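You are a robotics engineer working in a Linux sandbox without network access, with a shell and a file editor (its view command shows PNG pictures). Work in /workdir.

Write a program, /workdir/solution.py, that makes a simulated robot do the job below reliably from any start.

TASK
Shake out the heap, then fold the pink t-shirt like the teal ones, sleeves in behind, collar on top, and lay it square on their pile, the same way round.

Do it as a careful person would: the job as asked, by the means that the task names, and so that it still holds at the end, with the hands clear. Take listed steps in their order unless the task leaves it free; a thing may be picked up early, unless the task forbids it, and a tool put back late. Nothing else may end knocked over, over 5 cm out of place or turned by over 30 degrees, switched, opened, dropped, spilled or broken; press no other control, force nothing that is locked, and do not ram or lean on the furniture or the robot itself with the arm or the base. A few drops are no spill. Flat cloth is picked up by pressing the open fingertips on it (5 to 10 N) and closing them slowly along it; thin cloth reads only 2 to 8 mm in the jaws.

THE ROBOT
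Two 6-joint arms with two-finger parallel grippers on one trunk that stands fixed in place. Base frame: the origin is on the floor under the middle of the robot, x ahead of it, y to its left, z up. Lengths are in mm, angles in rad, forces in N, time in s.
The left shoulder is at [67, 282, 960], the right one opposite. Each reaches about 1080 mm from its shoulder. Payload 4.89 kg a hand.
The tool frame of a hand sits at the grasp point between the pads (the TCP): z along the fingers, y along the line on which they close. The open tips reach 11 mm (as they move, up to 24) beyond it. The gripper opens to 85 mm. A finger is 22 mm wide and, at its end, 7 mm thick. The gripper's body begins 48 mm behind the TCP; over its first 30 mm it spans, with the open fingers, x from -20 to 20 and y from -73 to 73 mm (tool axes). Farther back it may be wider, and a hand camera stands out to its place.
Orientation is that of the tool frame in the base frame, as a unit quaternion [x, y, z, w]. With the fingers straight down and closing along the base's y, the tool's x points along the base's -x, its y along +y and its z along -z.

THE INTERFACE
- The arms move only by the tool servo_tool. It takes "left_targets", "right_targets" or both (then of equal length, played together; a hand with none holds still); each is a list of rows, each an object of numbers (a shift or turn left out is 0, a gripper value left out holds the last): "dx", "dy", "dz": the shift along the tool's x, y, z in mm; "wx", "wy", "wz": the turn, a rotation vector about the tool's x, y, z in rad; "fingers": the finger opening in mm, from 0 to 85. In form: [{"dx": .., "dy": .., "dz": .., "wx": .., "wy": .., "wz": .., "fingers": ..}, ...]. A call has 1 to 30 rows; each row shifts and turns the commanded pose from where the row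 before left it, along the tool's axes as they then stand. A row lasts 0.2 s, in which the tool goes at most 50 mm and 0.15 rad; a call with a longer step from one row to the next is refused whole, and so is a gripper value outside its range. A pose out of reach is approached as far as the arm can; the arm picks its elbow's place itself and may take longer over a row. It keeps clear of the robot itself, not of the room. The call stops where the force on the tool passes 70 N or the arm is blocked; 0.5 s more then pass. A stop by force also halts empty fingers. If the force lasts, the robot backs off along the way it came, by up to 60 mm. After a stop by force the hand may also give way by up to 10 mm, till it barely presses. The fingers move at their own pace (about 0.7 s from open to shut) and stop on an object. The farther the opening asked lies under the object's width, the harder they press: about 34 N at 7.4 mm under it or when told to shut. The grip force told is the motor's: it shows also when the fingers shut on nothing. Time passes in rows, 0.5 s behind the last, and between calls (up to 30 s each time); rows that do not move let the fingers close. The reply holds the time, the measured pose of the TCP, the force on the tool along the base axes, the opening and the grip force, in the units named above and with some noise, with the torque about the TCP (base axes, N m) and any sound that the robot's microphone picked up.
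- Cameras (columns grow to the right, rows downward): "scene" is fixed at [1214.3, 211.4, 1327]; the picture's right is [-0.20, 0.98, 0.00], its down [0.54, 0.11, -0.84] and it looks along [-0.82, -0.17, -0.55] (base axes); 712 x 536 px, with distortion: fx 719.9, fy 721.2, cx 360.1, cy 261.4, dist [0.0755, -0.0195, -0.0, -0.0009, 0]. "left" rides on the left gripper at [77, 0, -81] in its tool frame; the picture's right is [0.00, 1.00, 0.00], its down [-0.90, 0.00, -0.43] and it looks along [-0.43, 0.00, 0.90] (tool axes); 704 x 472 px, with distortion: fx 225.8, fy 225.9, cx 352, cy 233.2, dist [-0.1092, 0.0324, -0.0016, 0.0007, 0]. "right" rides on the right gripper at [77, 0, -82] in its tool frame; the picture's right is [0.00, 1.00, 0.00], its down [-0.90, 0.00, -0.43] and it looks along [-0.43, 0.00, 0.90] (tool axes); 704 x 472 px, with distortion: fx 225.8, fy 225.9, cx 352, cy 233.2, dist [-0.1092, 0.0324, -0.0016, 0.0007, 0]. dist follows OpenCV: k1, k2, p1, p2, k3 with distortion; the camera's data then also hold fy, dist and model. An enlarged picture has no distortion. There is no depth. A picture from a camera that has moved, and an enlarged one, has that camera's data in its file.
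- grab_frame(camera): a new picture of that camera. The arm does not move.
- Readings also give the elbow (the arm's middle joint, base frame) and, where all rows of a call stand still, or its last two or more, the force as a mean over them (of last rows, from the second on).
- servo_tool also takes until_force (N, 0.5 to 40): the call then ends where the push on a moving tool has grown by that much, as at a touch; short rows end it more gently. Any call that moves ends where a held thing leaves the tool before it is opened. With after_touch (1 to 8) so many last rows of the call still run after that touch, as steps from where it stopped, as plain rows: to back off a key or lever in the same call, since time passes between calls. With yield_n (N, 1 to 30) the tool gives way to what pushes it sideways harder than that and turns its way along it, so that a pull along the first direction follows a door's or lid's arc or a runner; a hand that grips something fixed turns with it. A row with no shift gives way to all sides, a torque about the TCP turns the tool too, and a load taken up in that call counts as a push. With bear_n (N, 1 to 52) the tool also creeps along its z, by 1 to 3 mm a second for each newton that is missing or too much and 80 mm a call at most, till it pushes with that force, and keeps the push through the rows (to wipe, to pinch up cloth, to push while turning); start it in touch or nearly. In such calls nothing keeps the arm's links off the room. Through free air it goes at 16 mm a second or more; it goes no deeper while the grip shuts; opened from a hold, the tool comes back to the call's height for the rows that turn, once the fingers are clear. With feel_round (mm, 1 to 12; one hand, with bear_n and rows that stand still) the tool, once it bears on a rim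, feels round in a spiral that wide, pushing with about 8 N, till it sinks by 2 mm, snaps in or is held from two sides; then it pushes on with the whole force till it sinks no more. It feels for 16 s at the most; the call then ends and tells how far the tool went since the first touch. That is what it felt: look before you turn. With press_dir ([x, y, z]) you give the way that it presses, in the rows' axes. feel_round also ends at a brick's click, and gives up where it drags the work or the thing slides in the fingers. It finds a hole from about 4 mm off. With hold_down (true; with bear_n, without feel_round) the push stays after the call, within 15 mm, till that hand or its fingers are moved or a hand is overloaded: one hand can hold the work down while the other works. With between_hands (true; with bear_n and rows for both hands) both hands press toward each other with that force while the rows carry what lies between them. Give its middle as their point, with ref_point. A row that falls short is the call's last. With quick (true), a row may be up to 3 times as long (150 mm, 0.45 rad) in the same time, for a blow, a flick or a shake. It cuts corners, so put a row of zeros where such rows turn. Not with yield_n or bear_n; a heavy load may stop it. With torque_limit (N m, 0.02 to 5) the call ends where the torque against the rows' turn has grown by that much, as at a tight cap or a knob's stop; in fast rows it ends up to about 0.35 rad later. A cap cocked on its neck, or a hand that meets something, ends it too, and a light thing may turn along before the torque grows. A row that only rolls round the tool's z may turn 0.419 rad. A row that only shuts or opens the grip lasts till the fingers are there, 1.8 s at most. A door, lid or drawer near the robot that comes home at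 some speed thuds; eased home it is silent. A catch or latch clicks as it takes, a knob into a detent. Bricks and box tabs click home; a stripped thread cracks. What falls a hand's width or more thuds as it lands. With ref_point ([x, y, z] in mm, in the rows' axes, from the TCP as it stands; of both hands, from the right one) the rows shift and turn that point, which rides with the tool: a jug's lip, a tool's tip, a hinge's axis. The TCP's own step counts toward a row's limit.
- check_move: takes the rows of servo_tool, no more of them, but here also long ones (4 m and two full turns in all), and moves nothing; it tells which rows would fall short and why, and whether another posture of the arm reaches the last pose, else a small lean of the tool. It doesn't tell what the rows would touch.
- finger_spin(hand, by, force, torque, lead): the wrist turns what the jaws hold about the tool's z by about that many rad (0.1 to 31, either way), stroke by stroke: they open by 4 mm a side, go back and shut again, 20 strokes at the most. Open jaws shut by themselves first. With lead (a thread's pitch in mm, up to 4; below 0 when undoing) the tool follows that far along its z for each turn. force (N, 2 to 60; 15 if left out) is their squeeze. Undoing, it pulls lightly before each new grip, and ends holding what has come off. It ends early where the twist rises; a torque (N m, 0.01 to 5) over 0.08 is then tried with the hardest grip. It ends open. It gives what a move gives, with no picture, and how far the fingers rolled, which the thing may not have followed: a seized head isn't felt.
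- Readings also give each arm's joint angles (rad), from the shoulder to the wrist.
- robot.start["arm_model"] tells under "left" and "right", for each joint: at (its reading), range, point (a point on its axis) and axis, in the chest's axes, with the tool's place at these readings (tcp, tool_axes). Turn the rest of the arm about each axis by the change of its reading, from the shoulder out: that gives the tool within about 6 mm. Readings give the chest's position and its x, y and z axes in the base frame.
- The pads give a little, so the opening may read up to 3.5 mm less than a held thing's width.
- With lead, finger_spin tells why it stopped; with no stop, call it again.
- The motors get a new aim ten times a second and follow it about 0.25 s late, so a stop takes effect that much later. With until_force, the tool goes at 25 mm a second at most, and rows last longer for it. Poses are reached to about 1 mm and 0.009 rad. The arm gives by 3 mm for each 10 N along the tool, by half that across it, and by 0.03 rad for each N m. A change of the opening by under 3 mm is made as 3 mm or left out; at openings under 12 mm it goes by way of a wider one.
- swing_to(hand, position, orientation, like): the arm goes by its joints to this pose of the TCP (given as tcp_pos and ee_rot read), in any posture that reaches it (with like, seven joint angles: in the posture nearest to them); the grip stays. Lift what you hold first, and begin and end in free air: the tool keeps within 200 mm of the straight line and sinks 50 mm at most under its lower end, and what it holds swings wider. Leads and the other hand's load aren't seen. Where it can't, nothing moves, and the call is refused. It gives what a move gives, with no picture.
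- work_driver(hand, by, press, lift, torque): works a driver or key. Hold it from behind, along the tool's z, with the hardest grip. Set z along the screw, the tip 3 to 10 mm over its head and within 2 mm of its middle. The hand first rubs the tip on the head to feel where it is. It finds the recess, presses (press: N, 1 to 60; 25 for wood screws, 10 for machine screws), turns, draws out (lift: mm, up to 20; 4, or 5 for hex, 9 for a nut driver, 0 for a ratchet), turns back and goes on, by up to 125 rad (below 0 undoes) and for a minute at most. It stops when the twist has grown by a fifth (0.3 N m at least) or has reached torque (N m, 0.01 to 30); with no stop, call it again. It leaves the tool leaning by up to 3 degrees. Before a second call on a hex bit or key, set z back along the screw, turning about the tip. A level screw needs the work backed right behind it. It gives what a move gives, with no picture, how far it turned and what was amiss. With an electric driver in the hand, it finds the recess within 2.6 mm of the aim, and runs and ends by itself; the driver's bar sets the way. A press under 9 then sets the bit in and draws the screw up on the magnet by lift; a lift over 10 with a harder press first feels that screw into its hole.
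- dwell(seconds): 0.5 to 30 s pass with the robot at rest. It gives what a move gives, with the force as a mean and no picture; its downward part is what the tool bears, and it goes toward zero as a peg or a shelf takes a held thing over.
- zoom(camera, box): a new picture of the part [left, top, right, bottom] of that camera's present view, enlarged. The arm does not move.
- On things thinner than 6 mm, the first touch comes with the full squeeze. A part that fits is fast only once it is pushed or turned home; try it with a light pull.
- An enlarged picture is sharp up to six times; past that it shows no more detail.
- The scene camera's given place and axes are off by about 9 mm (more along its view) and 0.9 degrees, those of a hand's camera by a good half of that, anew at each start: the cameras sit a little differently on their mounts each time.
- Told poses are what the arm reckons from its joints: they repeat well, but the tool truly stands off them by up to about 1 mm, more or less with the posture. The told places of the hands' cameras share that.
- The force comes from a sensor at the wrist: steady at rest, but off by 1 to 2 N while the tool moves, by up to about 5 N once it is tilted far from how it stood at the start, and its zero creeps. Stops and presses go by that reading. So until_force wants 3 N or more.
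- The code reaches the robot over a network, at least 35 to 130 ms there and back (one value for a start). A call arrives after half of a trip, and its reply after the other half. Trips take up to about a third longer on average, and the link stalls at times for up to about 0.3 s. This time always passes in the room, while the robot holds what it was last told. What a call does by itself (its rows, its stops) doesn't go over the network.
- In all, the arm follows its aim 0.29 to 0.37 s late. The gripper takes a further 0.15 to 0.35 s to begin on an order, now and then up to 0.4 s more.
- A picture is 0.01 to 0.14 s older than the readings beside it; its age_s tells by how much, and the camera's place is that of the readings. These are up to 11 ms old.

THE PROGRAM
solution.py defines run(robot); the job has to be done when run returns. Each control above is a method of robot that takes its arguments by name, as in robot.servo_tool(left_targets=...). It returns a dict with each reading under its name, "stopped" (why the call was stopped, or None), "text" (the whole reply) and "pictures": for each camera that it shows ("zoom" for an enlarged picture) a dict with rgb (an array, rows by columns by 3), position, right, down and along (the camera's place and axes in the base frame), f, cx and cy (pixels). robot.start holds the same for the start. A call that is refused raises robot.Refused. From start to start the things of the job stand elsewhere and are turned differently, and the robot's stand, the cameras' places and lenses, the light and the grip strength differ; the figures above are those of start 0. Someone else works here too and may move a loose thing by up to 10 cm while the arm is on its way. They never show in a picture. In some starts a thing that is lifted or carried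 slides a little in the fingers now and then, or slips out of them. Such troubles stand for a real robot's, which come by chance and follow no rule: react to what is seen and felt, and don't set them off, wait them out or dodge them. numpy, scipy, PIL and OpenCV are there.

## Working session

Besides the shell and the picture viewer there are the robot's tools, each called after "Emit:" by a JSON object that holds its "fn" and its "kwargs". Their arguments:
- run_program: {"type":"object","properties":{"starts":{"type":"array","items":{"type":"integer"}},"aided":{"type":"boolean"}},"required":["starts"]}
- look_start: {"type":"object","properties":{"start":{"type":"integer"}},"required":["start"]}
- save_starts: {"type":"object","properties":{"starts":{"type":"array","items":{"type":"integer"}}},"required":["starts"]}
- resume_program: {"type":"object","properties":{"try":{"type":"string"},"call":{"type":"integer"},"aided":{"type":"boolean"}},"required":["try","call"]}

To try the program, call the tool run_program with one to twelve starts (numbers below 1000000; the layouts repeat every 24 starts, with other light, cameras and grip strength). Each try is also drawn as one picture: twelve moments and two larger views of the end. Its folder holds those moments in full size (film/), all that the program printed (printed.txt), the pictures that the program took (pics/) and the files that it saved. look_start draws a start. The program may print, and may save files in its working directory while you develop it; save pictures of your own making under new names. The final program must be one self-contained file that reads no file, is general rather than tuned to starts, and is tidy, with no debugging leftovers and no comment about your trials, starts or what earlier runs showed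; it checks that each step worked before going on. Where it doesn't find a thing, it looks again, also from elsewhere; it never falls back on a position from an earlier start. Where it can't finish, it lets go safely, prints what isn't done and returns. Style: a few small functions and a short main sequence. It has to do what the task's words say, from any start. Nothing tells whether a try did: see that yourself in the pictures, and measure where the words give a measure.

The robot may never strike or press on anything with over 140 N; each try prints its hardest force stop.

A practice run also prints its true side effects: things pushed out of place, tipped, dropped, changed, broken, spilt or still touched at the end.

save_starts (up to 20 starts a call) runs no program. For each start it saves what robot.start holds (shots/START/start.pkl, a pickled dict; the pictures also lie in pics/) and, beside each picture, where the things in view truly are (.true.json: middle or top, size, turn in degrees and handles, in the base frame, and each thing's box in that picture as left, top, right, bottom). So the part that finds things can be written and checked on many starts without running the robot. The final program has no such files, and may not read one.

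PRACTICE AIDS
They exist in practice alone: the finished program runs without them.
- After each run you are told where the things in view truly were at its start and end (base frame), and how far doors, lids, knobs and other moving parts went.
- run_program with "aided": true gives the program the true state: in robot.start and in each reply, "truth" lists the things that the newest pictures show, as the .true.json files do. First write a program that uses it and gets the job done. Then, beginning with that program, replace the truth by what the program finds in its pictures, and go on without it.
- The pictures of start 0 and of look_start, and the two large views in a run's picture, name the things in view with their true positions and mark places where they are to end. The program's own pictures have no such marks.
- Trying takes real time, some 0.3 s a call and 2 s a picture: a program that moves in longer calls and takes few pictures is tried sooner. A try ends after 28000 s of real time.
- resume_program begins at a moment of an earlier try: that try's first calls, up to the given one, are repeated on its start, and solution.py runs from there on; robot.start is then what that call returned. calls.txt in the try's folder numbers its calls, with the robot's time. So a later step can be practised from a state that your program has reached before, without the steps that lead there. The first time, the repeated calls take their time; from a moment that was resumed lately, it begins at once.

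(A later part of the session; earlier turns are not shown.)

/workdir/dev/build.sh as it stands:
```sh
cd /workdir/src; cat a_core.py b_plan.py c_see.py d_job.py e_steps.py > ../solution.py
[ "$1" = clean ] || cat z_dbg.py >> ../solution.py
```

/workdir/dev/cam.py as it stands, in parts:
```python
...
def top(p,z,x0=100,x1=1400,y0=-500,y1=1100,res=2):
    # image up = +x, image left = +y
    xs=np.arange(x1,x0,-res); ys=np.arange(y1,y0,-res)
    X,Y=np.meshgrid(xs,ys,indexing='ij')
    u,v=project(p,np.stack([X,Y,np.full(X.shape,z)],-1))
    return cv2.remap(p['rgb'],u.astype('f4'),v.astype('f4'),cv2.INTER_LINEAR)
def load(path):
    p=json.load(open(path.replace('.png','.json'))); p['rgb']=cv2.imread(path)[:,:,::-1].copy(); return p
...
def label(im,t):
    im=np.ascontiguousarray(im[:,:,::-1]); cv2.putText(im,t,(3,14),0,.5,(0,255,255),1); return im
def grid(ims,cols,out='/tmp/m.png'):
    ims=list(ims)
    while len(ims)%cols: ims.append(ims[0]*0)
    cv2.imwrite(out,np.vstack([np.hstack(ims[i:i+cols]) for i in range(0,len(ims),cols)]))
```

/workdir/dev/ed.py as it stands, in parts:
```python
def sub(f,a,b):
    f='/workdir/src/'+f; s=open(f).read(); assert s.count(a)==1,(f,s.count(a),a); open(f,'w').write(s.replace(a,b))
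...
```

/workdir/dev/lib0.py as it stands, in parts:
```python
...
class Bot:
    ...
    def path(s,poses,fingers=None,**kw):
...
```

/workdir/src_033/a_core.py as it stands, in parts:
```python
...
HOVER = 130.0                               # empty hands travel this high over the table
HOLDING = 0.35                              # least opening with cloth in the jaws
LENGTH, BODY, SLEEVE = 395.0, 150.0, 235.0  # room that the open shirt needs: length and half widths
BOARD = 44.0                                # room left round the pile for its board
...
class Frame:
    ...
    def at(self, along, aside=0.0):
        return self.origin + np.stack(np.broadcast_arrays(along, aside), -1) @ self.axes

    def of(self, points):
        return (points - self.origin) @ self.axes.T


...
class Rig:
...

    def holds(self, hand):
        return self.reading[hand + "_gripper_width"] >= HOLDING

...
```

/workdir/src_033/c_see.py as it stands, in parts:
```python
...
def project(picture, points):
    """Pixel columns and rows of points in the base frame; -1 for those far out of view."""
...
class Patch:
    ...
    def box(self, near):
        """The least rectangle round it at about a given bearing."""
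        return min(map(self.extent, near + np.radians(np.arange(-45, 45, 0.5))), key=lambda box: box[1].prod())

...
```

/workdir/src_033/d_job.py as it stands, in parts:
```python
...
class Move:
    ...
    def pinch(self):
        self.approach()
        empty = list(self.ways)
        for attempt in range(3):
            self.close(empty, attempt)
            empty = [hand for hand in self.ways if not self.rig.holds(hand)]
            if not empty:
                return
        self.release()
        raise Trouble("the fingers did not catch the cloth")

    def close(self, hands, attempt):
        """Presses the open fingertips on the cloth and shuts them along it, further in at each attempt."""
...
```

```bash
cd /workdir; cat src/b_plan.py src/c_see.py src/z_dbg.py; cat dev/score.py; ls runs | tail -30
```

```text
# ---------------------------------------------------------------- choosing postures and routes

TILTS = [(0, 0)] + [(tilt, side) for tilt in (0.2, 0.4, 0.6, 0.8, 1.0) for side in range(12)]
LEANS = np.array([tilt * heading(side * np.pi / 6) for tilt, side in TILTS])     # ahead and left of the yaw
LEVEL = np.array([side % 6 == 0 and tilt < 0.9 for tilt, side in TILTS])         # both fingertips equally high
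BENDS = np.square(LEANS[:, None] - LEANS).sum(-1)
OUT_OF_REACH = 100.0                                                             # cost of a way that can't be gone


def shortfall(margin):
    """Cost of a margin in mm: none from 30 mm on, prohibitive under zero."""
    return np.square(np.maximum(30 - margin, 0) / 30) + np.where(margin < 0, OUT_OF_REACH, 0)


def cheapest(costs):
    """The run of leans, one for each stop, with the least cost. The lean stays while a hand picks up or lets go."""
    total, back = costs[0], []
    for index, cost in enumerate(costs[1:], 1):
        options = total + (2 if 2 < index < len(costs) - 1 else 1e4) * BENDS
        back.append(options.argmin(1))
        total = options.min(1) + cost
    run = [total.argmin()]
    for choice in back[::-1]:
        run.append(choice[run[-1]])
    return total.min(), np.array(run[::-1])


class Way:
    """One hand's stops (x, y, z, yaw) with every lean that it might take at them.

    They are: above the cloth, on it open, on it shut, those of the carry, and above the last of these.
    """

    def __init__(self, arm, stops, floor, penalty):
        ahead = heading(stops[:, 3:])
        leans = LEANS[:, :1] * ahead + LEANS[:, 1:] * across(ahead)
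        self.arm, self.poses = arm, np.concatenate([stops[:, None].repeat(len(LEANS), 1), leans], -1)
        room, self.spheres = arm.links(self.poses)
        clearance = (self.spheres[..., 2] - self.spheres[..., 3] - floor(self.spheres[..., :2])).min(-1)
        self.costs = 0.6 * np.square(LEANS).sum(-1) + shortfall(room) + shortfall(2 * clearance - 10)
        self.costs[1] = np.where(LEVEL, self.costs[1] + penalty, np.inf)
        self.cost, self.run = cheapest(self.costs)

    def chosen(self, values, run):
        return values[np.arange(len(values)), run]

    def beside(self, other, other_run):
        """The cost of both ways and this one's leans, given the other's."""
        distance = gap(self.spheres, other.chosen(other.spheres, other_run)[:, None])
        cost, run = cheapest(self.costs + shortfall(distance))
        return cost + other.chosen(other.costs, other_run).sum(), run


def postures(ways):
    """The cost and the poses of the best of the ways that are offered for one hand or for each of two."""
    best = np.inf, ()
    for choice in sorted(itertools.product(*ways), key=lambda choice: sum(way.cost for way in choice))[:8]:
        cost, runs = sum(way.cost for way in choice), [way.run for way in choice]
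        if cost >= best[0]:
            break
        if len(choice) == 2:
            for turn in (0, 1, 0):
                cost, runs[turn] = choice[turn].beside(choice[1 - turn], runs[1 - turn])
        poses = [way.chosen(way.poses, run) for way, run in zip(choice, runs)]
        rooms, spheres = zip(*(way.arm.links(np.linspace(own[:-1], own[1:], 5)) for way, own in zip(choice, poses)))
        cost += shortfall(8 + min(np.min(rooms), gap(*spheres).min() if len(choice) == 2 else np.inf))
        if cost < best[0]:
            best = cost, poses
    return best


def detours(arm, pose):
    """Poses drawn back, swung outward or raised from a given one."""
    offset = pose[:2] - arm.base[:2]
    for back, outward, up in ((220, 0, 40), (0, 0.4, 0), (250, 0.6, 120), (60, 0, 220)):
        place = arm.base[:2] + max(norm(offset) - back, 430) * heading(bearing(offset) - arm.inward * outward)
        upright = arm.upright(place, pose[2] + up)
        upright[3] += np.clip(pose[3] - arm.azimuth(pose), -2.4, 2.4)
        yield upright if back else np.r_[upright[:4], Frame((0, 0), -arm.inward * outward).at(*pose[4:])]


def route(arms, starts, goals, margin):
    """The quickest list of poses for both hands by which they get to their goals and keep clear of each other."""
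    nodes = [np.array([starts[hand], goals[hand], *detours(arms[hand], starts[hand]),
                       *detours(arms[hand], goals[hand])]) for hand in HANDS]
    rows = [np.maximum(norm(n[:, None, :3] - n[:, :3]) / 130, norm(n[:, None, 3:] - n[:, 3:]) / 0.4) for n in nodes]
    links = [arms[hand].links(np.array([[arms[hand].swing(a, b, 25) for b in own] for a in own]))
             for hand, own in zip(HANDS, nodes)]
    (left_room, left), (right_room, right) = links
    least_gap = min(margin, *(gap(left[i, i, 0], right[i, i, 0]) - 2 for i in (0, 1)))
    usable = [room.min(-1) > min(0, room[0, 0, 0], room[1, 1, 0]) - 4 for room in (left_room, right_room)]
    queue, done = [(0.0, 0.0, [(0, 0)])], set()
    while queue:
        _, cost, steps = heapq.heappop(queue)
        (i, j), (before_i, before_j) = steps[-1], steps[-2:][0]
        if (i, j) in done or gap(left[before_i, i], right[before_j, j]).min() < least_gap:
            continue
        if (i, j) == (1, 1):
            return [{"left": nodes[0][i], "right": nodes[1][j]} for i, j in steps]
        done.add((i, j))
        for k, m in itertools.product(np.flatnonzero(usable[0][i]), np.flatnonzero(usable[1][j])):
            total = cost + 2 + max(rows[0][i, k], rows[1][j, m]) + 0.2 * (rows[0][i, k] + rows[1][j, m])
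            heapq.heappush(queue, (total + max(rows[0][k, 1], rows[1][m, 1]), total, steps + [(k, m)]))
    raise Trouble("the arms find no way round each other")


# ---------------------------------------------------------------- seeing

def project(picture, points):
    """Pixel columns and rows of points in the base frame; -1 for those far out of view."""
    offset = np.asarray(points, np.float32) - np.float32(picture["position"])
    depth = np.maximum(offset @ np.float32(picture["along"]), 1e-3)
    x, y = (np.clip(offset @ np.float32(picture[axis]) / depth, -3, 3) for axis in ("right", "down"))
    k1, k2, p1, p2, k3 = (float(k) for k in picture.get("dist", np.zeros(5)))
    r2 = x * x + y * y
    gain = 1 + r2 * (k1 + r2 * (k2 + r2 * k3))
    column = picture["cx"] + picture["f"] * (x * gain + 2 * p1 * x * y + p2 * (r2 + 2 * x * x))
    row = picture["cy"] + picture.get("fy", picture["f"]) * (y * gain + 2 * p2 * x * y + p1 * (r2 + 2 * y * y))
    return np.where(r2 < 6, column, -1).astype(np.float32), np.where(r2 < 6, row, -1).astype(np.float32)


class TopView:
    """A picture redrawn as seen from straight above on a level plane, with masks of its colours."""

    def __init__(self, picture, middle, height, half=360.0, cell=1.5):
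        self.origin, self.cell = np.asarray(middle, float) - half, cell
        steps = np.arange(0, 2 * half, cell)
        self.places = np.stack(np.meshgrid(steps, steps), -1) + self.origin
        points = np.concatenate([self.places, np.full(self.places.shape[:2] + (1,), height)], -1)
        rgb = cv2.remap(np.ascontiguousarray(picture["rgb"]), *project(picture, points), cv2.INTER_LINEAR)
        self.seen = rgb.any(-1)
        smooth = cv2.GaussianBlur(rgb, (0, 0), 0.8).astype(np.float32)
        self.hsv = cv2.cvtColor(smooth, cv2.COLOR_RGB2HSV)
        woody = self.coloured(10, 50, 0.15, 70)
        if woody.mean() > 0.005:            # the table top tells the light's colour and strength
            smooth *= np.float32([180, 142, 114]) / np.median(smooth[woody], axis=0)
            self.hsv = cv2.cvtColor(smooth, cv2.COLOR_RGB2HSV)
        self.masks = {"wood": self.coloured(10, 50, 0.18, 80), "teal": self.coloured(165, 212, 0.3, 50),
                      "pink": self.coloured(290, 340, 0.3, 25) | self.coloured(290, 346, 0.3, 165)}

    def coloured(self, low, high, least_saturation, least_value):
        hue, saturation, value = cv2.split(self.hsv)
        return (hue > low) & (hue < high) & (saturation > least_saturation) & (value > least_value)

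    def confine(self, inside):
        """Given how far each cell lies inside the table's rim: any pink counts there, beyond it only a bright one."""
        self.masks["pink"] = ((inside > 15) & self.coloured(290, 355, 0.3, 25)
                              | (inside > -70) & self.coloured(290, 343, 0.3, 150))

    def disc(self, radius):
        return cv2.getStructuringElement(cv2.MORPH_ELLIPSE, (2 * int(radius / self.cell) + 1,) * 2)

    def shrunk(self, mask, by):
        return cv2.erode(mask.astype(np.uint8), self.disc(by), borderValue=0) > 0

    def blob(self, mask, grain=4.0):
        """The largest patch of a mask, without specks and holes."""
        labels, count = ndimage.label(cv2.morphologyEx(mask.astype(np.uint8), cv2.MORPH_OPEN, self.disc(grain)))
        if not count:
            return mask & False
        return ndimage.binary_fill_holes(labels == 1 + np.argmax(np.bincount(labels.ravel())[1:]))

    def outline(self, mask):
        contours = cv2.findContours(mask.astype(np.uint8), cv2.RETR_EXTERNAL, cv2.CHAIN_APPROX_NONE)[0]
        return max(contours, key=len)[:, 0] * self.cell + self.origin


class Patch:
    """The largest thing of one colour in a view."""

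    def __init__(self, view, colour, where=True):
        mask = view.blob(view.masks[colour] & where)
        self.points, self.area = view.places[mask], mask.sum() * view.cell ** 2
        if self.area < 5000:
            raise Trouble(f"nothing {colour} is in view")
        self.middle, self.outline = self.points.mean(0), view.outline(mask)
        self.whole = not (mask & ~view.shrunk(view.seen, 5)).any()
        self.print = view.places[view.shrunk(mask, 8) & view.shrunk(~view.masks[colour], 2)]
        self.shows_print = len(self.print) * view.cell ** 2 > 200

    def extent(self, angle):
        """The frame in the middle of the rectangle round it at a given bearing, and its half sides."""
        frame = Frame((0, 0), angle)
        local = frame.of(self.outline)
        return Frame(frame.at(*midway(local)), angle), np.ptp(local, axis=0) / 2

    def box(self, near):
        """The least rectangle round it at about a given bearing."""
        return min(map(self.extent, near + np.radians(np.arange(-45, 45, 0.5))), key=lambda box: box[1].prod())

    def folded_box(self):
        """The rectangle of the topmost folded shirt, heading away from the collar.

        The print runs across the chest, and the sloping shoulders leave the collar's end emptier than the fold's.
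        """
        if not self.shows_print:
            raise Trouble("no print shows on the folded shirt")
        frame, half = self.extent(bearing(np.linalg.eigh(np.cov(self.print.T))[1][:, 0]))
        along = frame.of(self.points)[:, 0]
        turned = (along < 25 - half[0]).sum() > (along > half[0] - 25).sum()
        return Frame(frame.at(0, frame.of(self.print)[:, 1].mean()), frame.angle + np.pi * turned), half


def sighting(pictures):
    """The level at which the pictures agree best on the pink and the teal, and where these are at that level."""
    best = 0.6, None
    for level in range(550, 1000, 15):
        views = [TopView(picture, (750, 100), level, half=850, cell=9) for picture in pictures]
        seen, score, places = sum(view.seen * 1 for view in views), 0.0, []
        for colour in ("pink", "teal"):
            votes = sum(view.masks[colour] * 1 for view in views)
            mask = views[0].blob(votes >= 2, 18)
            if mask.sum() * views[0].cell ** 2 > 8000:
                places.append(np.average(views[0].places[mask], axis=0, weights=votes[mask]))
                near = norm(views[0].places - places[-1]) < 300
                score += (votes * (votes - 1))[mask].sum() / (votes * (seen - 1))[near].sum()
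        if len(places) == 2 and score > best[0]:
            best = score, (level, *places)
    return best[1]


# ======== debugging wrapper
import time as _t, os as _os, pickle as _pk, traceback as _tb
DEFAULT=dict(drop=None,cap=None)
VARIANTS={}
_log=open('log.txt','w')
def LOG(*a): _log.write(' '.join(map(str,a))+'\n'); _log.flush()
class Spy:
    def __init__(s,robot): s._r=robot; s.start=robot.start; s.Refused=robot.Refused; s.n=0
    def __getattr__(s,name):
        def f(**kw):
            t=_t.time(); r=getattr(s._r,name)(**kw); s.n+=1
            if name=='servo_tool':
                hs=[h for h in('left','right') if h+'_targets' in kw]
                LOG(s.n,'t',r['clock'],'dt%.0f'%(_t.time()-t),'rows',len(kw[hs[0]+'_targets']),*[f"{h[0]}:{r[h+'_tcp_pos']} F{r[h+'_ft_force']} w{r[h+'_gripper_width']} g{r[h+'_finger_force']}" for h in hs],(r['stopped'] or '')[:150],*[l[:200] for l in r['text'].split('\n') if l.split(':')[0] not in r and 'joints allow' not in l and not l.startswith('stopped')])
            else: LOG(s.n,name,kw)
            return r
        return f
def _wrap(owner,name,after=None,before=None):
    get,put=(owner.__getitem__,owner.__setitem__) if isinstance(owner,dict) else (lambda n:getattr(owner,n),lambda n,v:setattr(owner,n,v))
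    old=get(name)
    def new(*a,**k):
        if before: before(*a,**k)
        try: r=old(*a,**k)
        except Trouble as e: LOG('TROUBLE in',name,':',e); raise
        if after: after(r,*a,**k)
        return r
    put(name,new)
_S={'tag':'start'}
def _pic(r,job,hand,wide=False):
    q=dict(r); q['rgb']=cv2.imencode('.png',r['rgb'])[1]; _pk.dump(q,open(f'p{job.robot.n:03d}_{"wide" if wide else "zoom"}.pkl','wb'))
def _looked(r,job,place,colour,height):
    LOG('LOOK',_S['tag'] if colour=='pink' else 'pile',job.robot.n,'at',*np.int32(midway(r.outline) if height<job.table+30 else job.pile.origin if job.pile else place),int(height)-2,'%.3f'%((_S['lane'].angle if 'lane' in _S and height<job.table+30 else job.pile.angle if job.pile else np.pi/2)-np.pi/2),'area',int(r.area),'print',len(r.print),job.eye)
_wrap(Job,'picture',_pic); _wrap(Job,'look',_looked)
_wrap(Job,'search',lambda r,*a:LOG('search',r))
_wrap(Job,'calibrate',lambda r,job,hand,*a:LOG('shift',hand,np.round(job.camera_shift[hand],1)))
_wrap(Job,'feel',lambda r,*a,**k:LOG('felt %.1f'%r))
_wrap(Job,'look_at_pile',lambda r,job,p:LOG('PILE',np.round(job.pile.origin,1),'%.1f'%np.degrees(job.pile.angle),np.round(2*job.pile_half)))
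_wrap(Job,'explore',lambda r,job:LOG('RIM',np.int32(job.rim).tolist()))
_wrap(Job,'travel'); _wrap(Job,'set_down',lambda r,job,h:LOG('SET DOWN',h,np.int32(job.shirt),'clear %.0f'%job.clear(job.shirt)))
_wrap(Move,'pinch'); _wrap(Move,'approach',before=lambda m:LOG('MOVE cost %.1f'%m.cost,[(h[0],np.int32(w[2,:2]).tolist(),np.int32(w[-2,:2]).tolist(),'lean%.1f'%norm(w[2,4:]),'twist%.2f'%(wrap(2*(w[2,3]-t.bearings[0]+(0 if t.crosswise else np.pi/2)))/2)) for (h,w),t in zip(m.ways.items(),m.tracks)]))
_wrap(Move,'carry'); _wrap(Move,'stretch',lambda r,m,*a:LOG('span %.0f'%norm(m.rig.pose['left'][:2]-m.rig.pose['right'][:2])))
_G=globals()
_wrap(_G,'route',lambda r,*a:len(r)>2 and LOG('route legs',len(r)-1))
_wrap(_G,'lane_on_the_way',lambda r,job,*a:(_S.update(first=Frame(r.at(-75),r.angle)),LOG('FIRST',np.int32(r.origin),'rel %.0f'%np.degrees(r.angle-job.pile.angle))))
_wrap(_G,'folding_lane',lambda r,job:(_S.update(lane=r),LOG('LANE',np.int32(r.origin),'%.0f'%np.degrees(r.angle),'rel %.0f'%np.degrees(r.angle-job.pile.angle))))
_wrap(Shape,'__init__',lambda r,s,*a:LOG('measure',np.int32(s.frame.origin),'%.1f'%np.degrees(s.frame.angle),'L %.0f W %.0f all %.0f'%(s.length,s.width,np.ptp(s.aside)),'flat'*bool(s.flat)))
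def _dist(r,job): LOG('DISTURBED' if r else 'undisturbed')
def _gl(r,job): _S.setdefault('gl',[]).append(r); g=_S['gl'][-2:]; ch=g[0].masks['wood']&r.masks['pink']|g[0].masks['pink']&r.masks['wood']; LOG('glance pink',int(r.masks['pink'].sum()*9),'changed',int(r.shrunk(ch&(job.on_table(r.places)>0)&(np.minimum(g[0].hsv[...,2],r.hsv[...,2])>120),6).sum()*9))
_wrap(Job,'glance',_gl); _wrap(Job,'disturbed',_dist)
for _n in('open_out','fold','check_pile'): _wrap(_G,_n)
for _n,_tag in dict(shake_out='laid',spread='flat',fold_sides='strip',fold_in_half='half',tuck_in='tuck').items():
    _wrap(_G,_n,before=lambda *a,_n=_n,_tag=_tag,**k:(LOG('STEP',_n),_S.update(tag=_tag)))
_wrap(_G,'lay_on_pile',lambda *a,**k:_S.update(tag='placed'),lambda *a,**k:(LOG('STEP lay_on_pile'),_S.update(tag='again')))
_wrap(_G,'smooth',before=lambda job:(job.look(job.pile.origin,'pink',job.pile_top+10),_S.update(tag='smooth')))
def _drop(m,row,slack):
    if V['drop'] and V['drop'][1]==row:
        h=V['drop'][0]; V['drop']=None; LOG('TEST OPENS',h); m.rig.go({h:[m.rig.pose[h]]*3},fingers=30); m.rig.go({h:[moved(m.rig.pose[h],up=40)]*3},fingers=30); m.rig.go({h:[m.rig.pose[h]]},fingers=0)
_wrap(Move,'stretch',before=_drop)
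def _cap(job,*a):
    if V.get('cap') and job.rig.reading.get('clock',0)>390 and _S['tag'] in('laid','flat'): raise job.robot.Refused('test cap')
_wrap(_G,'shake_out',before=_cap)
_run=run
V={}
def run(robot):
    k=int(_os.getcwd().split('start')[-1].split('_')[0]); V.update(VARIANTS.get(k,DEFAULT)); LOG('variant',*[f'{a}={b}' for a,b in V.items() if b!=DEFAULT[a]])
    try: _run(Spy(robot))
    except Exception: LOG(_tb.format_exc()); raise
    LOG('END')
"""final silhouette in the frame of the (start) top teal"""
import sys,re,pickle; sys.path.insert(0,'/workdir/dev')
from stats import *
G={}; exec(''.join(open('/workdir/src/'+f).read() for f in('a_core.py','b_plan.py','c_see.py')),G); globals().update({k:v for k,v in G.items() if k in('TopView','Patch','Frame','wrap','midway','bearing','norm')})
L=pickle.load(open('/workdir/dev/layouts.pkl','rb'))
def shape(P,ang):
    b,h=P.box(ang); q=b.of(P.points); 
    # protrusion: beyond the line where the width of the silhouette falls under 40 %
    pro=[]
    for ax in(0,1):
        for s in(1,-1):
            x=s*q[:,ax]; hist,e=np.histogram(x,np.arange(-150,151,3)); pro.append(x.max()-e[1:][hist>0.35*hist.max()].max())
    return b,h,P.area/(4*h.prod()),pro
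for n in sys.argv[1:]:
  for d in runs(n):
    s=int(d.split('start')[1].split('_')[0]); top=L[s%24]['things']['folded teal t-shirt']; T=Frame(top['centre'][:2],np.radians(top['yaw']-90)); out=f'{s} L{s%24:<2d}'
    LK=looks(d)
    for want,z in(('again',750),('placed',800)):
        c=[x for x in LK if x[0]==want or want=='placed' and x[0]=='smooth']
        if not c: continue
        tag,p,c,_,turn=c[-1]; v=TopView(p,c,z); v.confine(job_of(d).on_table(v.places)); P=Patch(v,'pink'); b,h,fill,pro=shape(P,turn+np.pi/2)
        out+=f' | {want} {2*h[0]:.0f}x{2*h[1]:.0f} fill {fill:.2f} out {max(pro):2.0f} print {np.ptp(b.of(P.print)[:,1]) if len(P.print) else 0:3.0f}'
        if want=='placed':
            q=T.of(P.outline); e=[-q[:,0].min()-99.5,q[:,0].max()-99.5,-q[:,1].min()-90,q[:,1].max()-90]
            out+=' turn %4.1f edges collar %3.0f fold %3.0f far %3.0f near %3.0f'%(np.degrees(wrap(b.angle-T.angle)),*e)
    print(out,var(d))
031_start1235
031_start1239
031_start1242
031_start1245
031_start1246
031_start1247
032_start1250
032_start1252
032_start1253
032_start1254
032_start1255
032_start1258
032_start1260
032_start1261
032_start1262
032_start1264
032_start1266
032_start1268
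033_start1274
033_start1276
033_start1277
033_start1278
033_start1282
033_start1284
033_start1285
033_start1286
033_start1288
033_start1289
033_start1290
033_start1291
```

```bash
cd /workdir; python - <<'E'
exec(open('dev/ed.py').read())
sub('a_core.py',"HOLDING = 0.35                              # least opening with cloth in the jaws\n","HOLDING, FIRM = 0.35, 1.4                   # least opening with cloth in the jaws, and with a good pinch of it\n")
sub('a_core.py','''    def holds(self, hand):
        return self.reading[hand + "_gripper_width"] >= HOLDING''','''    def holds(self, hand, least=HOLDING):
        return self.reading[hand + "_gripper_width"] >= least''')
sub('d_job.py','''        for attempt in range(3):
            self.close(empty, attempt)
            empty = [hand for hand in self.ways if not self.rig.holds(hand)]''','''        for attempt, least in enumerate((FIRM, HOLDING, HOLDING)):
            self.close(empty, attempt)
            empty = [hand for hand in self.ways if not self.rig.holds(hand, least)]''')
E
awk 'length>120' src/[a-e]_*.py; sh dev/build.sh; export OMP_NUM_THREADS=1; time python dev/mock.py 18 22 2>&1 | tail -12
```

```text
18 18 sim 160 cpu 29 gap 24 room 9 lane vu[358  90] 47 first [325 149] 77 3.0rl 2.6rl 2.1rl 2.3l 1.7rl 0.0l 
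22 22 sim 164 cpu 24 gap 19 room 23 lane vu[426 128] 61 first [332 147] 76 0.8rl 0.6rl 1.1lr 0.2l 0.6rl 0.0l 
real	0m29.896s
user	0m48.465s
sys	0m3.644s
```

```bash
cd /workdir; sh dev/build.sh clean; cp -r src src_034; cp solution.py solution_034.py.bak; grep -n -i -E "LOG|debug|pickle|open\(|start [0-9]|trial" solution.py; python -m pyflakes solution.py 2>&1 | head; python -c "import solution"; wc solution.py; tail -15 solution.py
```

```text
380:        labels, count = ndimage.label(cv2.morphologyEx(mask.astype(np.uint8), cv2.MORPH_OPEN, self.disc(grain)))
python3.13: No module named pyflakes
 1285  7856 64916 solution.py
        raise Trouble("the shirt does not lie square on the pile")


def run(robot):
    job = Job(robot)
    try:
        job.explore()
        lane = folding_lane(job)
        attempts(2, fold, job, lane)
        if attempts(3, lay_on_pile, job, lane) == 1:
            smooth(job)
        check_pile(job)
    except (Trouble, robot.Refused) as trouble:
        job.let_go()
        print("Not done:", trouble)
```

Emit:
{"fn": "run_program", "kwargs": {"starts": [1297,1299,1300,1303,1304,1305,1307,1310,1311,1314,1316,1319]}}

```text
start 1297: the program ran to its end; ended at 216 s after 138 calls; force stops 0; side effects: none; picture: runs/034_start1297/film.png
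truly, at the start (base frame, mm): pink t-shirt middle [800.0, 71.0, 773.0], its own corners (two of the hem, then the upper outer ends) [[765.0, 161.0, 746.0], [758.0, 72.0, 742.0], [739.0, -16.0, 742.0], [888.0, 122.0, 741.0]], the middle of its top edge [846.0, -13.0, 755.0], 23% lying open
truly, at the end (base frame, mm): pink t-shirt middle [807.0, 473.0, 802.0], its own corners (two of the hem, then the upper outer ends) [[853.0, 375.0, 807.0], [779.0, 366.0, 799.0], [724.0, 479.0, 802.0], [863.0, 539.0, 803.0]], the middle of its top edge [820.0, 385.0, 799.0], 27% lying open; folded teal t-shirt middle [803.0, 461.0, 779.0], turned 178.0 degrees; folded teal t-shirt middle [798.0, 455.0, 759.0], turned 176.0 degrees; laundry board middle [799.0, 455.0, 744.0], turned 177.0 degrees

start 1299: the program ran to its end; ended at 224 s after 139 calls; force stops 0; side effects: none; picture: runs/034_start1299/film.png
truly, at the start (base frame, mm): pink t-shirt middle [614.0, 495.0, 773.0], its own corners (two of the hem, then the upper outer ends) [[522.0, 520.0, 746.0], [588.0, 461.0, 742.0], [648.0, 394.0, 742.0], [626.0, 595.0, 741.0]], the middle of its top edge [709.0, 482.0, 755.0], 23% lying open
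truly, at the end (base frame, mm): pink t-shirt middle [293.0, 775.0, 802.0], its own corners (two of the hem, then the upper outer ends) [[368.0, 722.0, 801.0], [355.0, 710.0, 799.0], [281.0, 783.0, 795.0], [248.0, 807.0, 799.0]], the middle of its top edge [368.0, 730.0, 802.0], 28% lying open; folded teal t-shirt middle [300.0, 770.0, 779.0], turned -132.0 degrees; folded teal t-shirt middle [301.0, 762.0, 759.0], turned -135.0 degrees; laundry board middle [302.0, 763.0, 744.0], turned -133.0 degrees

start 1300: the program ran to its end; ended at 188 s after 121 calls; force stops 0; side effects: none; picture: runs/034_start1300/film.png
truly, at the start (base frame, mm): pink t-shirt middle [619.0, -5.0, 773.0], its own corners (two of the hem, then the upper outer ends) [[562.0, 71.0, 746.0], [579.0, -16.0, 742.0], [586.0, -106.0, 742.0], [690.0, 68.0, 741.0]], the middle of its top edge [687.0, -73.0, 755.0], 22% lying open; folded teal t-shirt middle [647.0, 456.0, 779.0], turned -176.0 degrees; folded teal t-shirt middle [642.0, 450.0, 759.0], turned -179.0 degrees; laundry board middle [643.0, 449.0, 744.0], turned -178.0 degrees
truly, at the end (base frame, mm): pink t-shirt middle [649.0, 457.0, 803.0], its own corners (two of the hem, then the upper outer ends) [[698.0, 366.0, 801.0], [635.0, 358.0, 801.0], [604.0, 469.0, 798.0], [691.0, 477.0, 799.0]], the middle of its top edge [632.0, 368.0, 801.0], 27% lying open; folded teal t-shirt middle [647.0, 456.0, 779.0], turned -176.0 degrees; folded teal t-shirt middle [642.0, 450.0, 759.0], turned -179.0 degrees; laundry board middle [643.0, 449.0, 744.0], turned -178.0 degrees

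start 1303: the program ran to its end; ended at 220 s after 133 calls; force stops 0; side effects: none; picture: runs/034_start1303/film.png
truly, at the start (base frame, mm): pink t-shirt middle [410.0, 272.0, 773.0], its own corners (two of the hem, then the upper outer ends) [[400.0, 367.0, 746.0], [369.0, 284.0, 742.0], [328.0, 203.0, 742.0], [508.0, 297.0, 741.0]], the middle of its top edge [432.0, 178.0, 755.0], 23% lying open; folded teal t-shirt middle [388.0, 658.0, 779.0], turned 176.0 degrees; folded teal t-shirt middle [382.0, 653.0, 759.0], turned 173.0 degrees; laundry board middle [383.0, 652.0, 744.0], turned 175.0 degrees
truly, at the end (base frame, mm): pink t-shirt middle [379.0, 676.0, 802.0], its own corners (two of the hem, then the upper outer ends) [[383.0, 567.0, 802.0], [328.0, 584.0, 805.0], [377.0, 697.0, 800.0], [451.0, 714.0, 809.0]], the middle of its top edge [344.0, 600.0, 800.0], 28% lying open; folded teal t-shirt middle [388.0, 658.0, 779.0], turned 176.0 degrees; folded teal t-shirt middle [382.0, 653.0, 759.0], turned 173.0 degrees; laundry board middle [383.0, 652.0, 744.0], turned 175.0 degrees

start 1304: the program ran to its end; ended at 219 s after 135 calls; force stops 0; side effects: none; picture: runs/034_start1304/film.png
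truly, at the start (base frame, mm): pink t-shirt middle [669.0, 421.0, 773.0], its own corners (two of the hem, then the upper outer ends) [[604.0, 491.0, 746.0], [629.0, 406.0, 742.0], [645.0, 317.0, 742.0], [732.0, 500.0, 741.0]], the middle of its top edge [743.0, 360.0, 755.0], 23% lying open; folded teal t-shirt middle [328.0, 661.0, 779.0], turned -123.0 degrees; folded teal t-shirt middle [330.0, 653.0, 759.0], turned -126.0 degrees; laundry board middle [331.0, 654.0, 744.0], turned -124.0 degrees
truly, at the end (base frame, mm): pink t-shirt middle [307.0, 658.0, 801.0], its own corners (two of the hem, then the upper outer ends) [[439.0, 662.0, 796.0], [350.0, 560.0, 800.0], [290.0, 599.0, 799.0], [293.0, 705.0, 795.0]], the middle of its top edge [372.0, 611.0, 795.0], 30% lying open; folded teal t-shirt middle [328.0, 662.0, 779.0], turned -123.0 degrees; folded teal t-shirt middle [330.0, 654.0, 759.0], turned -126.0 degrees; laundry board middle [331.0, 654.0, 744.0], turned -124.0 degrees

start 1305: the program ran to its end; ended at 179 s after 110 calls; force stops 0; side effects: none; picture: runs/034_start1305/film.png
truly, at the start (base frame, mm): pink t-shirt middle [632.0, -315.0, 773.0], its own corners (two of the hem, then the upper outer ends) [[608.0, -223.0, 746.0], [591.0, -310.0, 742.0], [563.0, -396.0, 742.0], [725.0, -274.0, 741.0]], the middle of its top edge [669.0, -404.0, 755.0], 22% lying open; folded teal t-shirt middle [542.0, 117.0, 779.0], turned -176.0 degrees; folded teal t-shirt middle [537.0, 111.0, 759.0], turned -178.0 degrees; laundry board middle [538.0, 111.0, 744.0], turned -177.0 degrees
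truly, at the end (base frame, mm): pink t-shirt middle [544.0, 130.0, 802.0], its own corners (two of the hem, then the upper outer ends) [[581.0, 30.0, 806.0], [519.0, 18.0, 800.0], [557.0, 129.0, 804.0], [550.0, 182.0, 798.0]], the middle of its top edge [544.0, 45.0, 795.0], 28% lying open; folded teal t-shirt middle [542.0, 117.0, 779.0], turned -176.0 degrees; folded teal t-shirt middle [537.0, 111.0, 759.0], turned -178.0 degrees; laundry board middle [538.0, 111.0, 744.0], turned -177.0 degrees

start 1307: the program ran to its end; ended at 235 s after 146 calls; force stops 0; side effects: none; picture: runs/034_start1307/film.png
truly, at the start (base frame, mm): pink t-shirt middle [454.0, 320.0, 773.0], its own corners (two of the hem, then the upper outer ends) [[426.0, 411.0, 746.0], [412.0, 324.0, 742.0], [387.0, 237.0, 742.0], [545.0, 364.0, 741.0]], the middle of its top edge [494.0, 232.0, 755.0], 23% lying open; folded teal t-shirt middle [450.0, 705.0, 779.0], turned -177.0 degrees; folded teal t-shirt middle [445.0, 698.0, 759.0], turned 180.0 degrees; laundry board middle [446.0, 698.0, 744.0], turned -179.0 degrees
truly, at the end (base frame, mm): pink t-shirt middle [438.0, 725.0, 803.0], its own corners (two of the hem, then the upper outer ends) [[449.0, 644.0, 798.0], [344.0, 664.0, 804.0], [353.0, 726.0, 797.0], [473.0, 770.0, 805.0]], the middle of its top edge [439.0, 636.0, 798.0], 29% lying open; folded teal t-shirt middle [450.0, 705.0, 779.0], turned -177.0 degrees; folded teal t-shirt middle [445.0, 699.0, 759.0], turned 180.0 degrees; laundry board middle [446.0, 698.0, 744.0], turned -179.0 degrees

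start 1310: the program ran to its end; ended at 202 s after 124 calls; force stops 0; side effects: none; picture: runs/034_start1310/film.png
truly, at the start (base frame, mm): pink t-shirt middle [663.0, 39.0, 773.0], its own corners (two of the hem, then the upper outer ends) [[622.0, 126.0, 746.0], [621.0, 37.0, 742.0], [609.0, -52.0, 742.0], [747.0, 95.0, 741.0]], the middle of its top edge [715.0, -42.0, 755.0], 23% lying open; folded teal t-shirt middle [684.0, 434.0, 779.0], turned -179.0 degrees; folded teal t-shirt middle [679.0, 428.0, 759.0], turned 178.0 degrees; laundry board middle [680.0, 428.0, 744.0], turned 180.0 degrees
truly, at the end (base frame, mm): pink t-shirt middle [680.0, 442.0, 802.0], its own corners (two of the hem, then the upper outer ends) [[705.0, 335.0, 801.0], [652.0, 339.0, 804.0], [676.0, 453.0, 794.0], [729.0, 498.0, 798.0]], the middle of its top edge [677.0, 363.0, 796.0], 28% lying open; folded teal t-shirt middle [684.0, 434.0, 779.0], turned -179.0 degrees; folded teal t-shirt middle [679.0, 428.0, 759.0], turned 178.0 degrees; laundry board middle [680.0, 428.0, 744.0], turned 180.0 degrees

start 1311: the program ran to its end; ended at 231 s after 131 calls; force stops 0; side effects: none; picture: runs/034_start1311/film.png
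truly, at the start (base frame, mm): pink t-shirt middle [741.0, -308.0, 773.0], its own corners (two of the hem, then the upper outer ends) [[689.0, -227.0, 746.0], [700.0, -316.0, 742.0], [700.0, -406.0, 742.0], [817.0, -240.0, 741.0]], the middle of its top edge [804.0, -381.0, 755.0], 23% lying open; folded teal t-shirt middle [649.0, 105.0, 779.0], turned 172.0 degrees; folded teal t-shirt middle [643.0, 100.0, 759.0], turned 169.0 degrees; laundry board middle [644.0, 99.0, 744.0], turned 170.0 degrees
truly, at the end (base frame, mm): pink t-shirt middle [653.0, 112.0, 801.0], its own corners (two of the hem, then the upper outer ends) [[676.0, 24.0, 799.0], [608.0, 30.0, 799.0], [621.0, 79.0, 794.0], [740.0, 119.0, 780.0]], the middle of its top edge [637.0, 15.0, 796.0], 28% lying open; folded teal t-shirt middle [649.0, 105.0, 779.0], turned 171.0 degrees; folded teal t-shirt middle [643.0, 100.0, 759.0], turned 169.0 degrees; laundry board middle [644.0, 99.0, 744.0], turned 170.0 degrees

start 1314: the program ran to its end; ended at 261 s after 163 calls; force stops 0; side effects: none; picture: runs/034_start1314/film.png
truly, at the start (base frame, mm): pink t-shirt middle [843.0, 124.0, 773.0], its own corners (two of the hem, then the upper outer ends) [[809.0, 214.0, 746.0], [801.0, 125.0, 742.0], [782.0, 37.0, 742.0], [931.0, 174.0, 741.0]], the middle of its top edge [888.0, 40.0, 755.0], 22% lying open
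truly, at the end (base frame, mm): pink t-shirt middle [808.0, 591.0, 802.0], its own corners (two of the hem, then the upper outer ends) [[822.0, 510.0, 798.0], [726.0, 535.0, 815.0], [763.0, 579.0, 798.0], [821.0, 596.0, 797.0]], the middle of its top edge [810.0, 498.0, 797.0], 29% lying open; folded teal t-shirt middle [809.0, 571.0, 779.0], turned 177.0 degrees; folded teal t-shirt middle [803.0, 565.0, 759.0], turned 174.0 degrees; laundry board middle [804.0, 565.0, 744.0], turned 176.0 degrees

start 1316: the program ran to its end; ended at 160 s after 110 calls; force stops 0; side effects: none; picture: runs/034_start1316/film.png
truly, at the start (base frame, mm): pink t-shirt middle [420.0, 11.0, 773.0], its own corners (two of the hem, then the upper outer ends) [[425.0, 106.0, 746.0], [382.0, 28.0, 742.0], [330.0, -45.0, 742.0], [521.0, 21.0, 741.0]], the middle of its top edge [429.0, -85.0, 755.0], 23% lying open; folded teal t-shirt middle [456.0, 429.0, 779.0], turned -178.0 degrees
truly, at the end (base frame, mm): pink t-shirt middle [453.0, 436.0, 803.0], its own corners (two of the hem, then the upper outer ends) [[476.0, 353.0, 805.0], [413.0, 350.0, 805.0], [423.0, 451.0, 804.0], [509.0, 454.0, 799.0]], the middle of its top edge [440.0, 343.0, 801.0], 27% lying open; folded teal t-shirt middle [456.0, 429.0, 779.0], turned -178.0 degrees; folded teal t-shirt middle [451.0, 423.0, 759.0], turned 179.0 degrees; laundry board middle [452.0, 422.0, 744.0], turned -179.0 degrees

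start 1319: the program ran to its end; ended at 176 s after 109 calls; force stops 0; side effects: none; picture: runs/034_start1319/film.png
truly, at the start (base frame, mm): pink t-shirt middle [685.0, -248.0, 773.0], its own corners (two of the hem, then the upper outer ends) [[673.0, -153.0, 746.0], [644.0, -237.0, 742.0], [605.0, -319.0, 742.0], [782.0, -220.0, 741.0]], the middle of its top edge [709.0, -341.0, 755.0], 23% lying open; folded teal t-shirt middle [608.0, 152.0, 779.0], turned -169.0 degrees; folded teal t-shirt middle [604.0, 144.0, 759.0], turned -171.0 degrees; laundry board middle [605.0, 144.0, 744.0], turned -170.0 degrees
truly, at the end (base frame, mm): pink t-shirt middle [608.0, 159.0, 802.0], its own corners (two of the hem, then the upper outer ends) [[665.0, 70.0, 809.0], [597.0, 53.0, 802.0], [626.0, 156.0, 808.0], [612.0, 189.0, 796.0]], the middle of its top edge [625.0, 76.0, 799.0], 28% lying open; folded teal t-shirt middle [608.0, 152.0, 779.0], turned -169.0 degrees; folded teal t-shirt middle [604.0, 144.0, 759.0], turned -171.0 degrees; laundry board middle [605.0, 144.0, 744.0], turned -170.0 degrees
```

```bash
cd /workdir; cmp solution.py solution_034.py.bak && echo same; for d in runs/034_*; do echo $d; cat $d/printed.txt; done; ls runs/034_start1297 runs/034_start1297/pics runs/034_start1297/film; cat runs/034_start1297/pics/$(ls runs/034_start1297/pics | grep json | tail -1); cat dev/cam.py
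```

```text
same
runs/034_start1297
runs/034_start1299
runs/034_start1300
runs/034_start1303
runs/034_start1304
runs/034_start1305
runs/034_start1307
runs/034_start1310
runs/034_start1311
runs/034_start1314
runs/034_start1316
runs/034_start1319
runs/034_start1297:
calls.txt
film
film.png
pics
printed.txt
solution.py

runs/034_start1297/film:
00_0s.png
01_25s.png
02_41s.png
03_57s.png
04_75s.png
05_92s.png
06_107s.png
07_120s.png
08_145s.png
09_167s.png
10_191s.png
11_216s.png

runs/034_start1297/pics:
000_left.json
000_left.png
000_right.json
000_right.png
000_scene.json
000_scene.png
002_left.json
002_left.png
003_right.json
003_right.png
005_zoom.json
005_zoom.png
008_zoom.json
008_zoom.png
020_zoom.json
020_zoom.png
021_left.json
021_left.png
024_zoom.json
024_zoom.png
025_left.json
025_left.png
027_zoom.json
027_zoom.png
028_scene.json
028_scene.png
031_scene.json
031_scene.png
047_zoom.json
047_zoom.png
048_scene.json
048_scene.png
050_scene.json
050_scene.png
077_zoom.json
077_zoom.png
079_scene.json
079_scene.png
081_scene.json
081_scene.png
092_zoom.json
092_zoom.png
093_scene.json
093_scene.png
095_scene.json
095_scene.png
112_zoom.json
112_zoom.png
113_scene.json
113_scene.png
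115_scene.json
115_scene.png
132_zoom.json
132_zoom.png
133_scene.json
133_scene.png
135_zoom.json
135_zoom.png
137_zoom.json
137_zoom.png
138_scene.json
138_scene.png
140_scene.json
140_scene.png
162_zoom.json
162_zoom.png
{"position": [728.9, 458.7, 1257.8], "right": [-0.0641, 0.9979, -0.0048], "down": [0.899, 0.0598, 0.4339], "along": [0.4333, 0.0235, -0.901], "f": 338.8, "cx": 356.0, "cy": 380.3, "age_s": 0.045}import numpy as np, cv2, json, pickle
def project(p, P):
    P=np.asarray(P,float); d=P-np.asarray(p['position'])
    z=d@np.asarray(p['along']); x=d@np.asarray(p['right'])/z; y=d@np.asarray(p['down'])/z
    k1,k2,p1,p2,k3=p.get('dist',np.zeros(5)) if p.get('dist') is not None else np.zeros(5)
    r2=x*x+y*y; s=1+k1*r2+k2*r2*r2+k3*r2**3
    xd=x*s+2*p1*x*y+p2*(r2+2*x*x); yd=y*s+p1*(r2+2*y*y)+2*p2*x*y
    u=p['f']*xd+p['cx']; v=p.get('fy',p['f'])*yd+p['cy']
    bad=(z<=1)|(r2>6)
    return np.where(bad,-1,u),np.where(bad,-1,v)
def top(p,z,x0=100,x1=1400,y0=-500,y1=1100,res=2):
    # image up = +x, image left = +y
    xs=np.arange(x1,x0,-res); ys=np.arange(y1,y0,-res)
    X,Y=np.meshgrid(xs,ys,indexing='ij')
    u,v=project(p,np.stack([X,Y,np.full(X.shape,z)],-1))
    return cv2.remap(p['rgb'],u.astype('f4'),v.astype('f4'),cv2.INTER_LINEAR)
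def load(path):
    p=json.load(open(path.replace('.png','.json'))); p['rgb']=cv2.imread(path)[:,:,::-1].copy(); return p
import glob,os
def pk(path):
    p=pickle.load(open(path,'rb')); p['rgb']=cv2.imdecode(p['rgb'],1); return p
def topc(p,c,half=280,res=1.,z=742):
    return top(p,z,c[0]-half,c[0]+half,c[1]-half,c[1]+half,res)
def label(im,t):
    im=np.ascontiguousarray(im[:,:,::-1]); cv2.putText(im,t,(3,14),0,.5,(0,255,255),1); return im
def grid(ims,cols,out='/tmp/m.png'):
    ims=list(ims)
    while len(ims)%cols: ims.append(ims[0]*0)
    cv2.imwrite(out,np.vstack([np.hstack(ims[i:i+cols]) for i in range(0,len(ims),cols)]))
```

```bash
cd /workdir; cat > dev/final.py <<'E'
"""final silhouette of clean runs, in the frame of the (start) top teal"""
import sys,glob,pickle; sys.path.insert(0,'/workdir/dev'); sys.path.insert(0,'/workdir')
import numpy as np, cv2
from cam import load, project, grid, label
G={}; exec(''.join(open('/workdir/src/'+f).read() for f in('a_core.py','b_plan.py','c_see.py')),G)
TopView,Patch,Frame,wrap=(G[k] for k in('TopView','Patch','Frame','wrap'))
L=pickle.load(open('/workdir/dev/layouts.pkl','rb'))
ims=[]
for d in sorted(glob.glob(f'/workdir/runs/{sys.argv[1]}_*')):
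    s=int(d.split('start')[1].split('_')[0]); top=L[s%24]['things']['folded teal t-shirt']; T=Frame(top['centre'][:2],np.radians(top['yaw']-90))
    zs=sorted(glob.glob(d+'/pics/*_zoom.png')); p=load(zs[-1])
    v=TopView(p,T.origin,800); P=Patch(v,'pink'); b,h=P.box(T.angle); q=b.of(P.points); pro=[]
    for ax in(0,1):
        for sg in(1,-1):
            x=sg*q[:,ax]; hist,e=np.histogram(x,np.arange(-150,151,3)); pro.append(x.max()-e[1:][hist>0.35*hist.max()].max())
    q=T.of(P.outline); e=[-q[:,0].min()-99.5,q[:,0].max()-99.5,-q[:,1].min()-90,q[:,1].max()-90]
    print(f'{s} L{s%24:<2d} {2*h[0]:.0f}x{2*h[1]:.0f} fill {P.area/(4*h.prod()):.2f} out {max(pro):2.0f} print {np.ptp(b.of(P.print)[:,1]) if len(P.print) else 0:3.0f} turn %5.1f edges collar %3.0f fold %3.0f far %3.0f near %3.0f'%(np.degrees(wrap(b.angle-T.angle)),*e))
    a=np.arange(170,-170,-1.0); A,B=np.meshgrid(a,a,indexing='ij'); pts=T.at(A,B); u,w=project(p,np.dstack([pts,np.full(A.shape,800.)]))
    im=cv2.remap(p['rgb'],u.astype('f4'),w.astype('f4'),cv2.INTER_LINEAR); im=label(im,f'{s} L{s%24}'); cv2.rectangle(im,(80,70),(260,270),(255,255,255),1); ims.append(im)
grid(ims,4)
E
python dev/final.py 034
```

```text
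1297 L1  194x186 fill 0.92 out  6 print 125 turn   6.5 edges collar  -2 fold   9 far   4 near   2
1299 L3  196x188 fill 0.90 out  4 print 123 turn   5.0 edges collar   5 fold  -6 far   7 near   5
1300 L4  189x181 fill 0.92 out  7 print 125 turn   2.5 edges collar   5 fold -13 far   7 near  -6
1303 L7  199x183 fill 0.91 out  4 print 122 turn  -9.0 edges collar   8 fold   9 far  -8 near  17
1304 L8  191x198 fill 0.91 out  6 print 130 turn  -5.5 edges collar  -6 fold   5 far  10 near  14
1305 L9  198x173 fill 0.95 out  3 print 130 turn   0.5 edges collar   3 fold  -3 far  -5 near  -3
1307 L11 200x189 fill 0.88 out  8 print 126 turn  -3.0 edges collar  -4 fold   2 far  -7 near  22
1310 L14 201x182 fill 0.93 out  4 print 124 turn  -1.0 edges collar   0 fold   1 far   3 near  -0
1311 L15 197x189 fill 0.90 out  8 print 132 turn   1.0 edges collar   5 fold  -5 far   8 near   0
1314 L18 193x195 fill 0.93 out  2 print 128 turn   3.0 edges collar -10 fold  12 far   4 near   7
1316 L20 184x170 fill 0.93 out  5 print 124 turn  -2.0 edges collar  -2 fold -10 far  -4 near  -3
1319 L23 199x178 fill 0.95 out  4 print 133 turn  -1.0 edges collar  -2 fold   3 far -11 near   9
```

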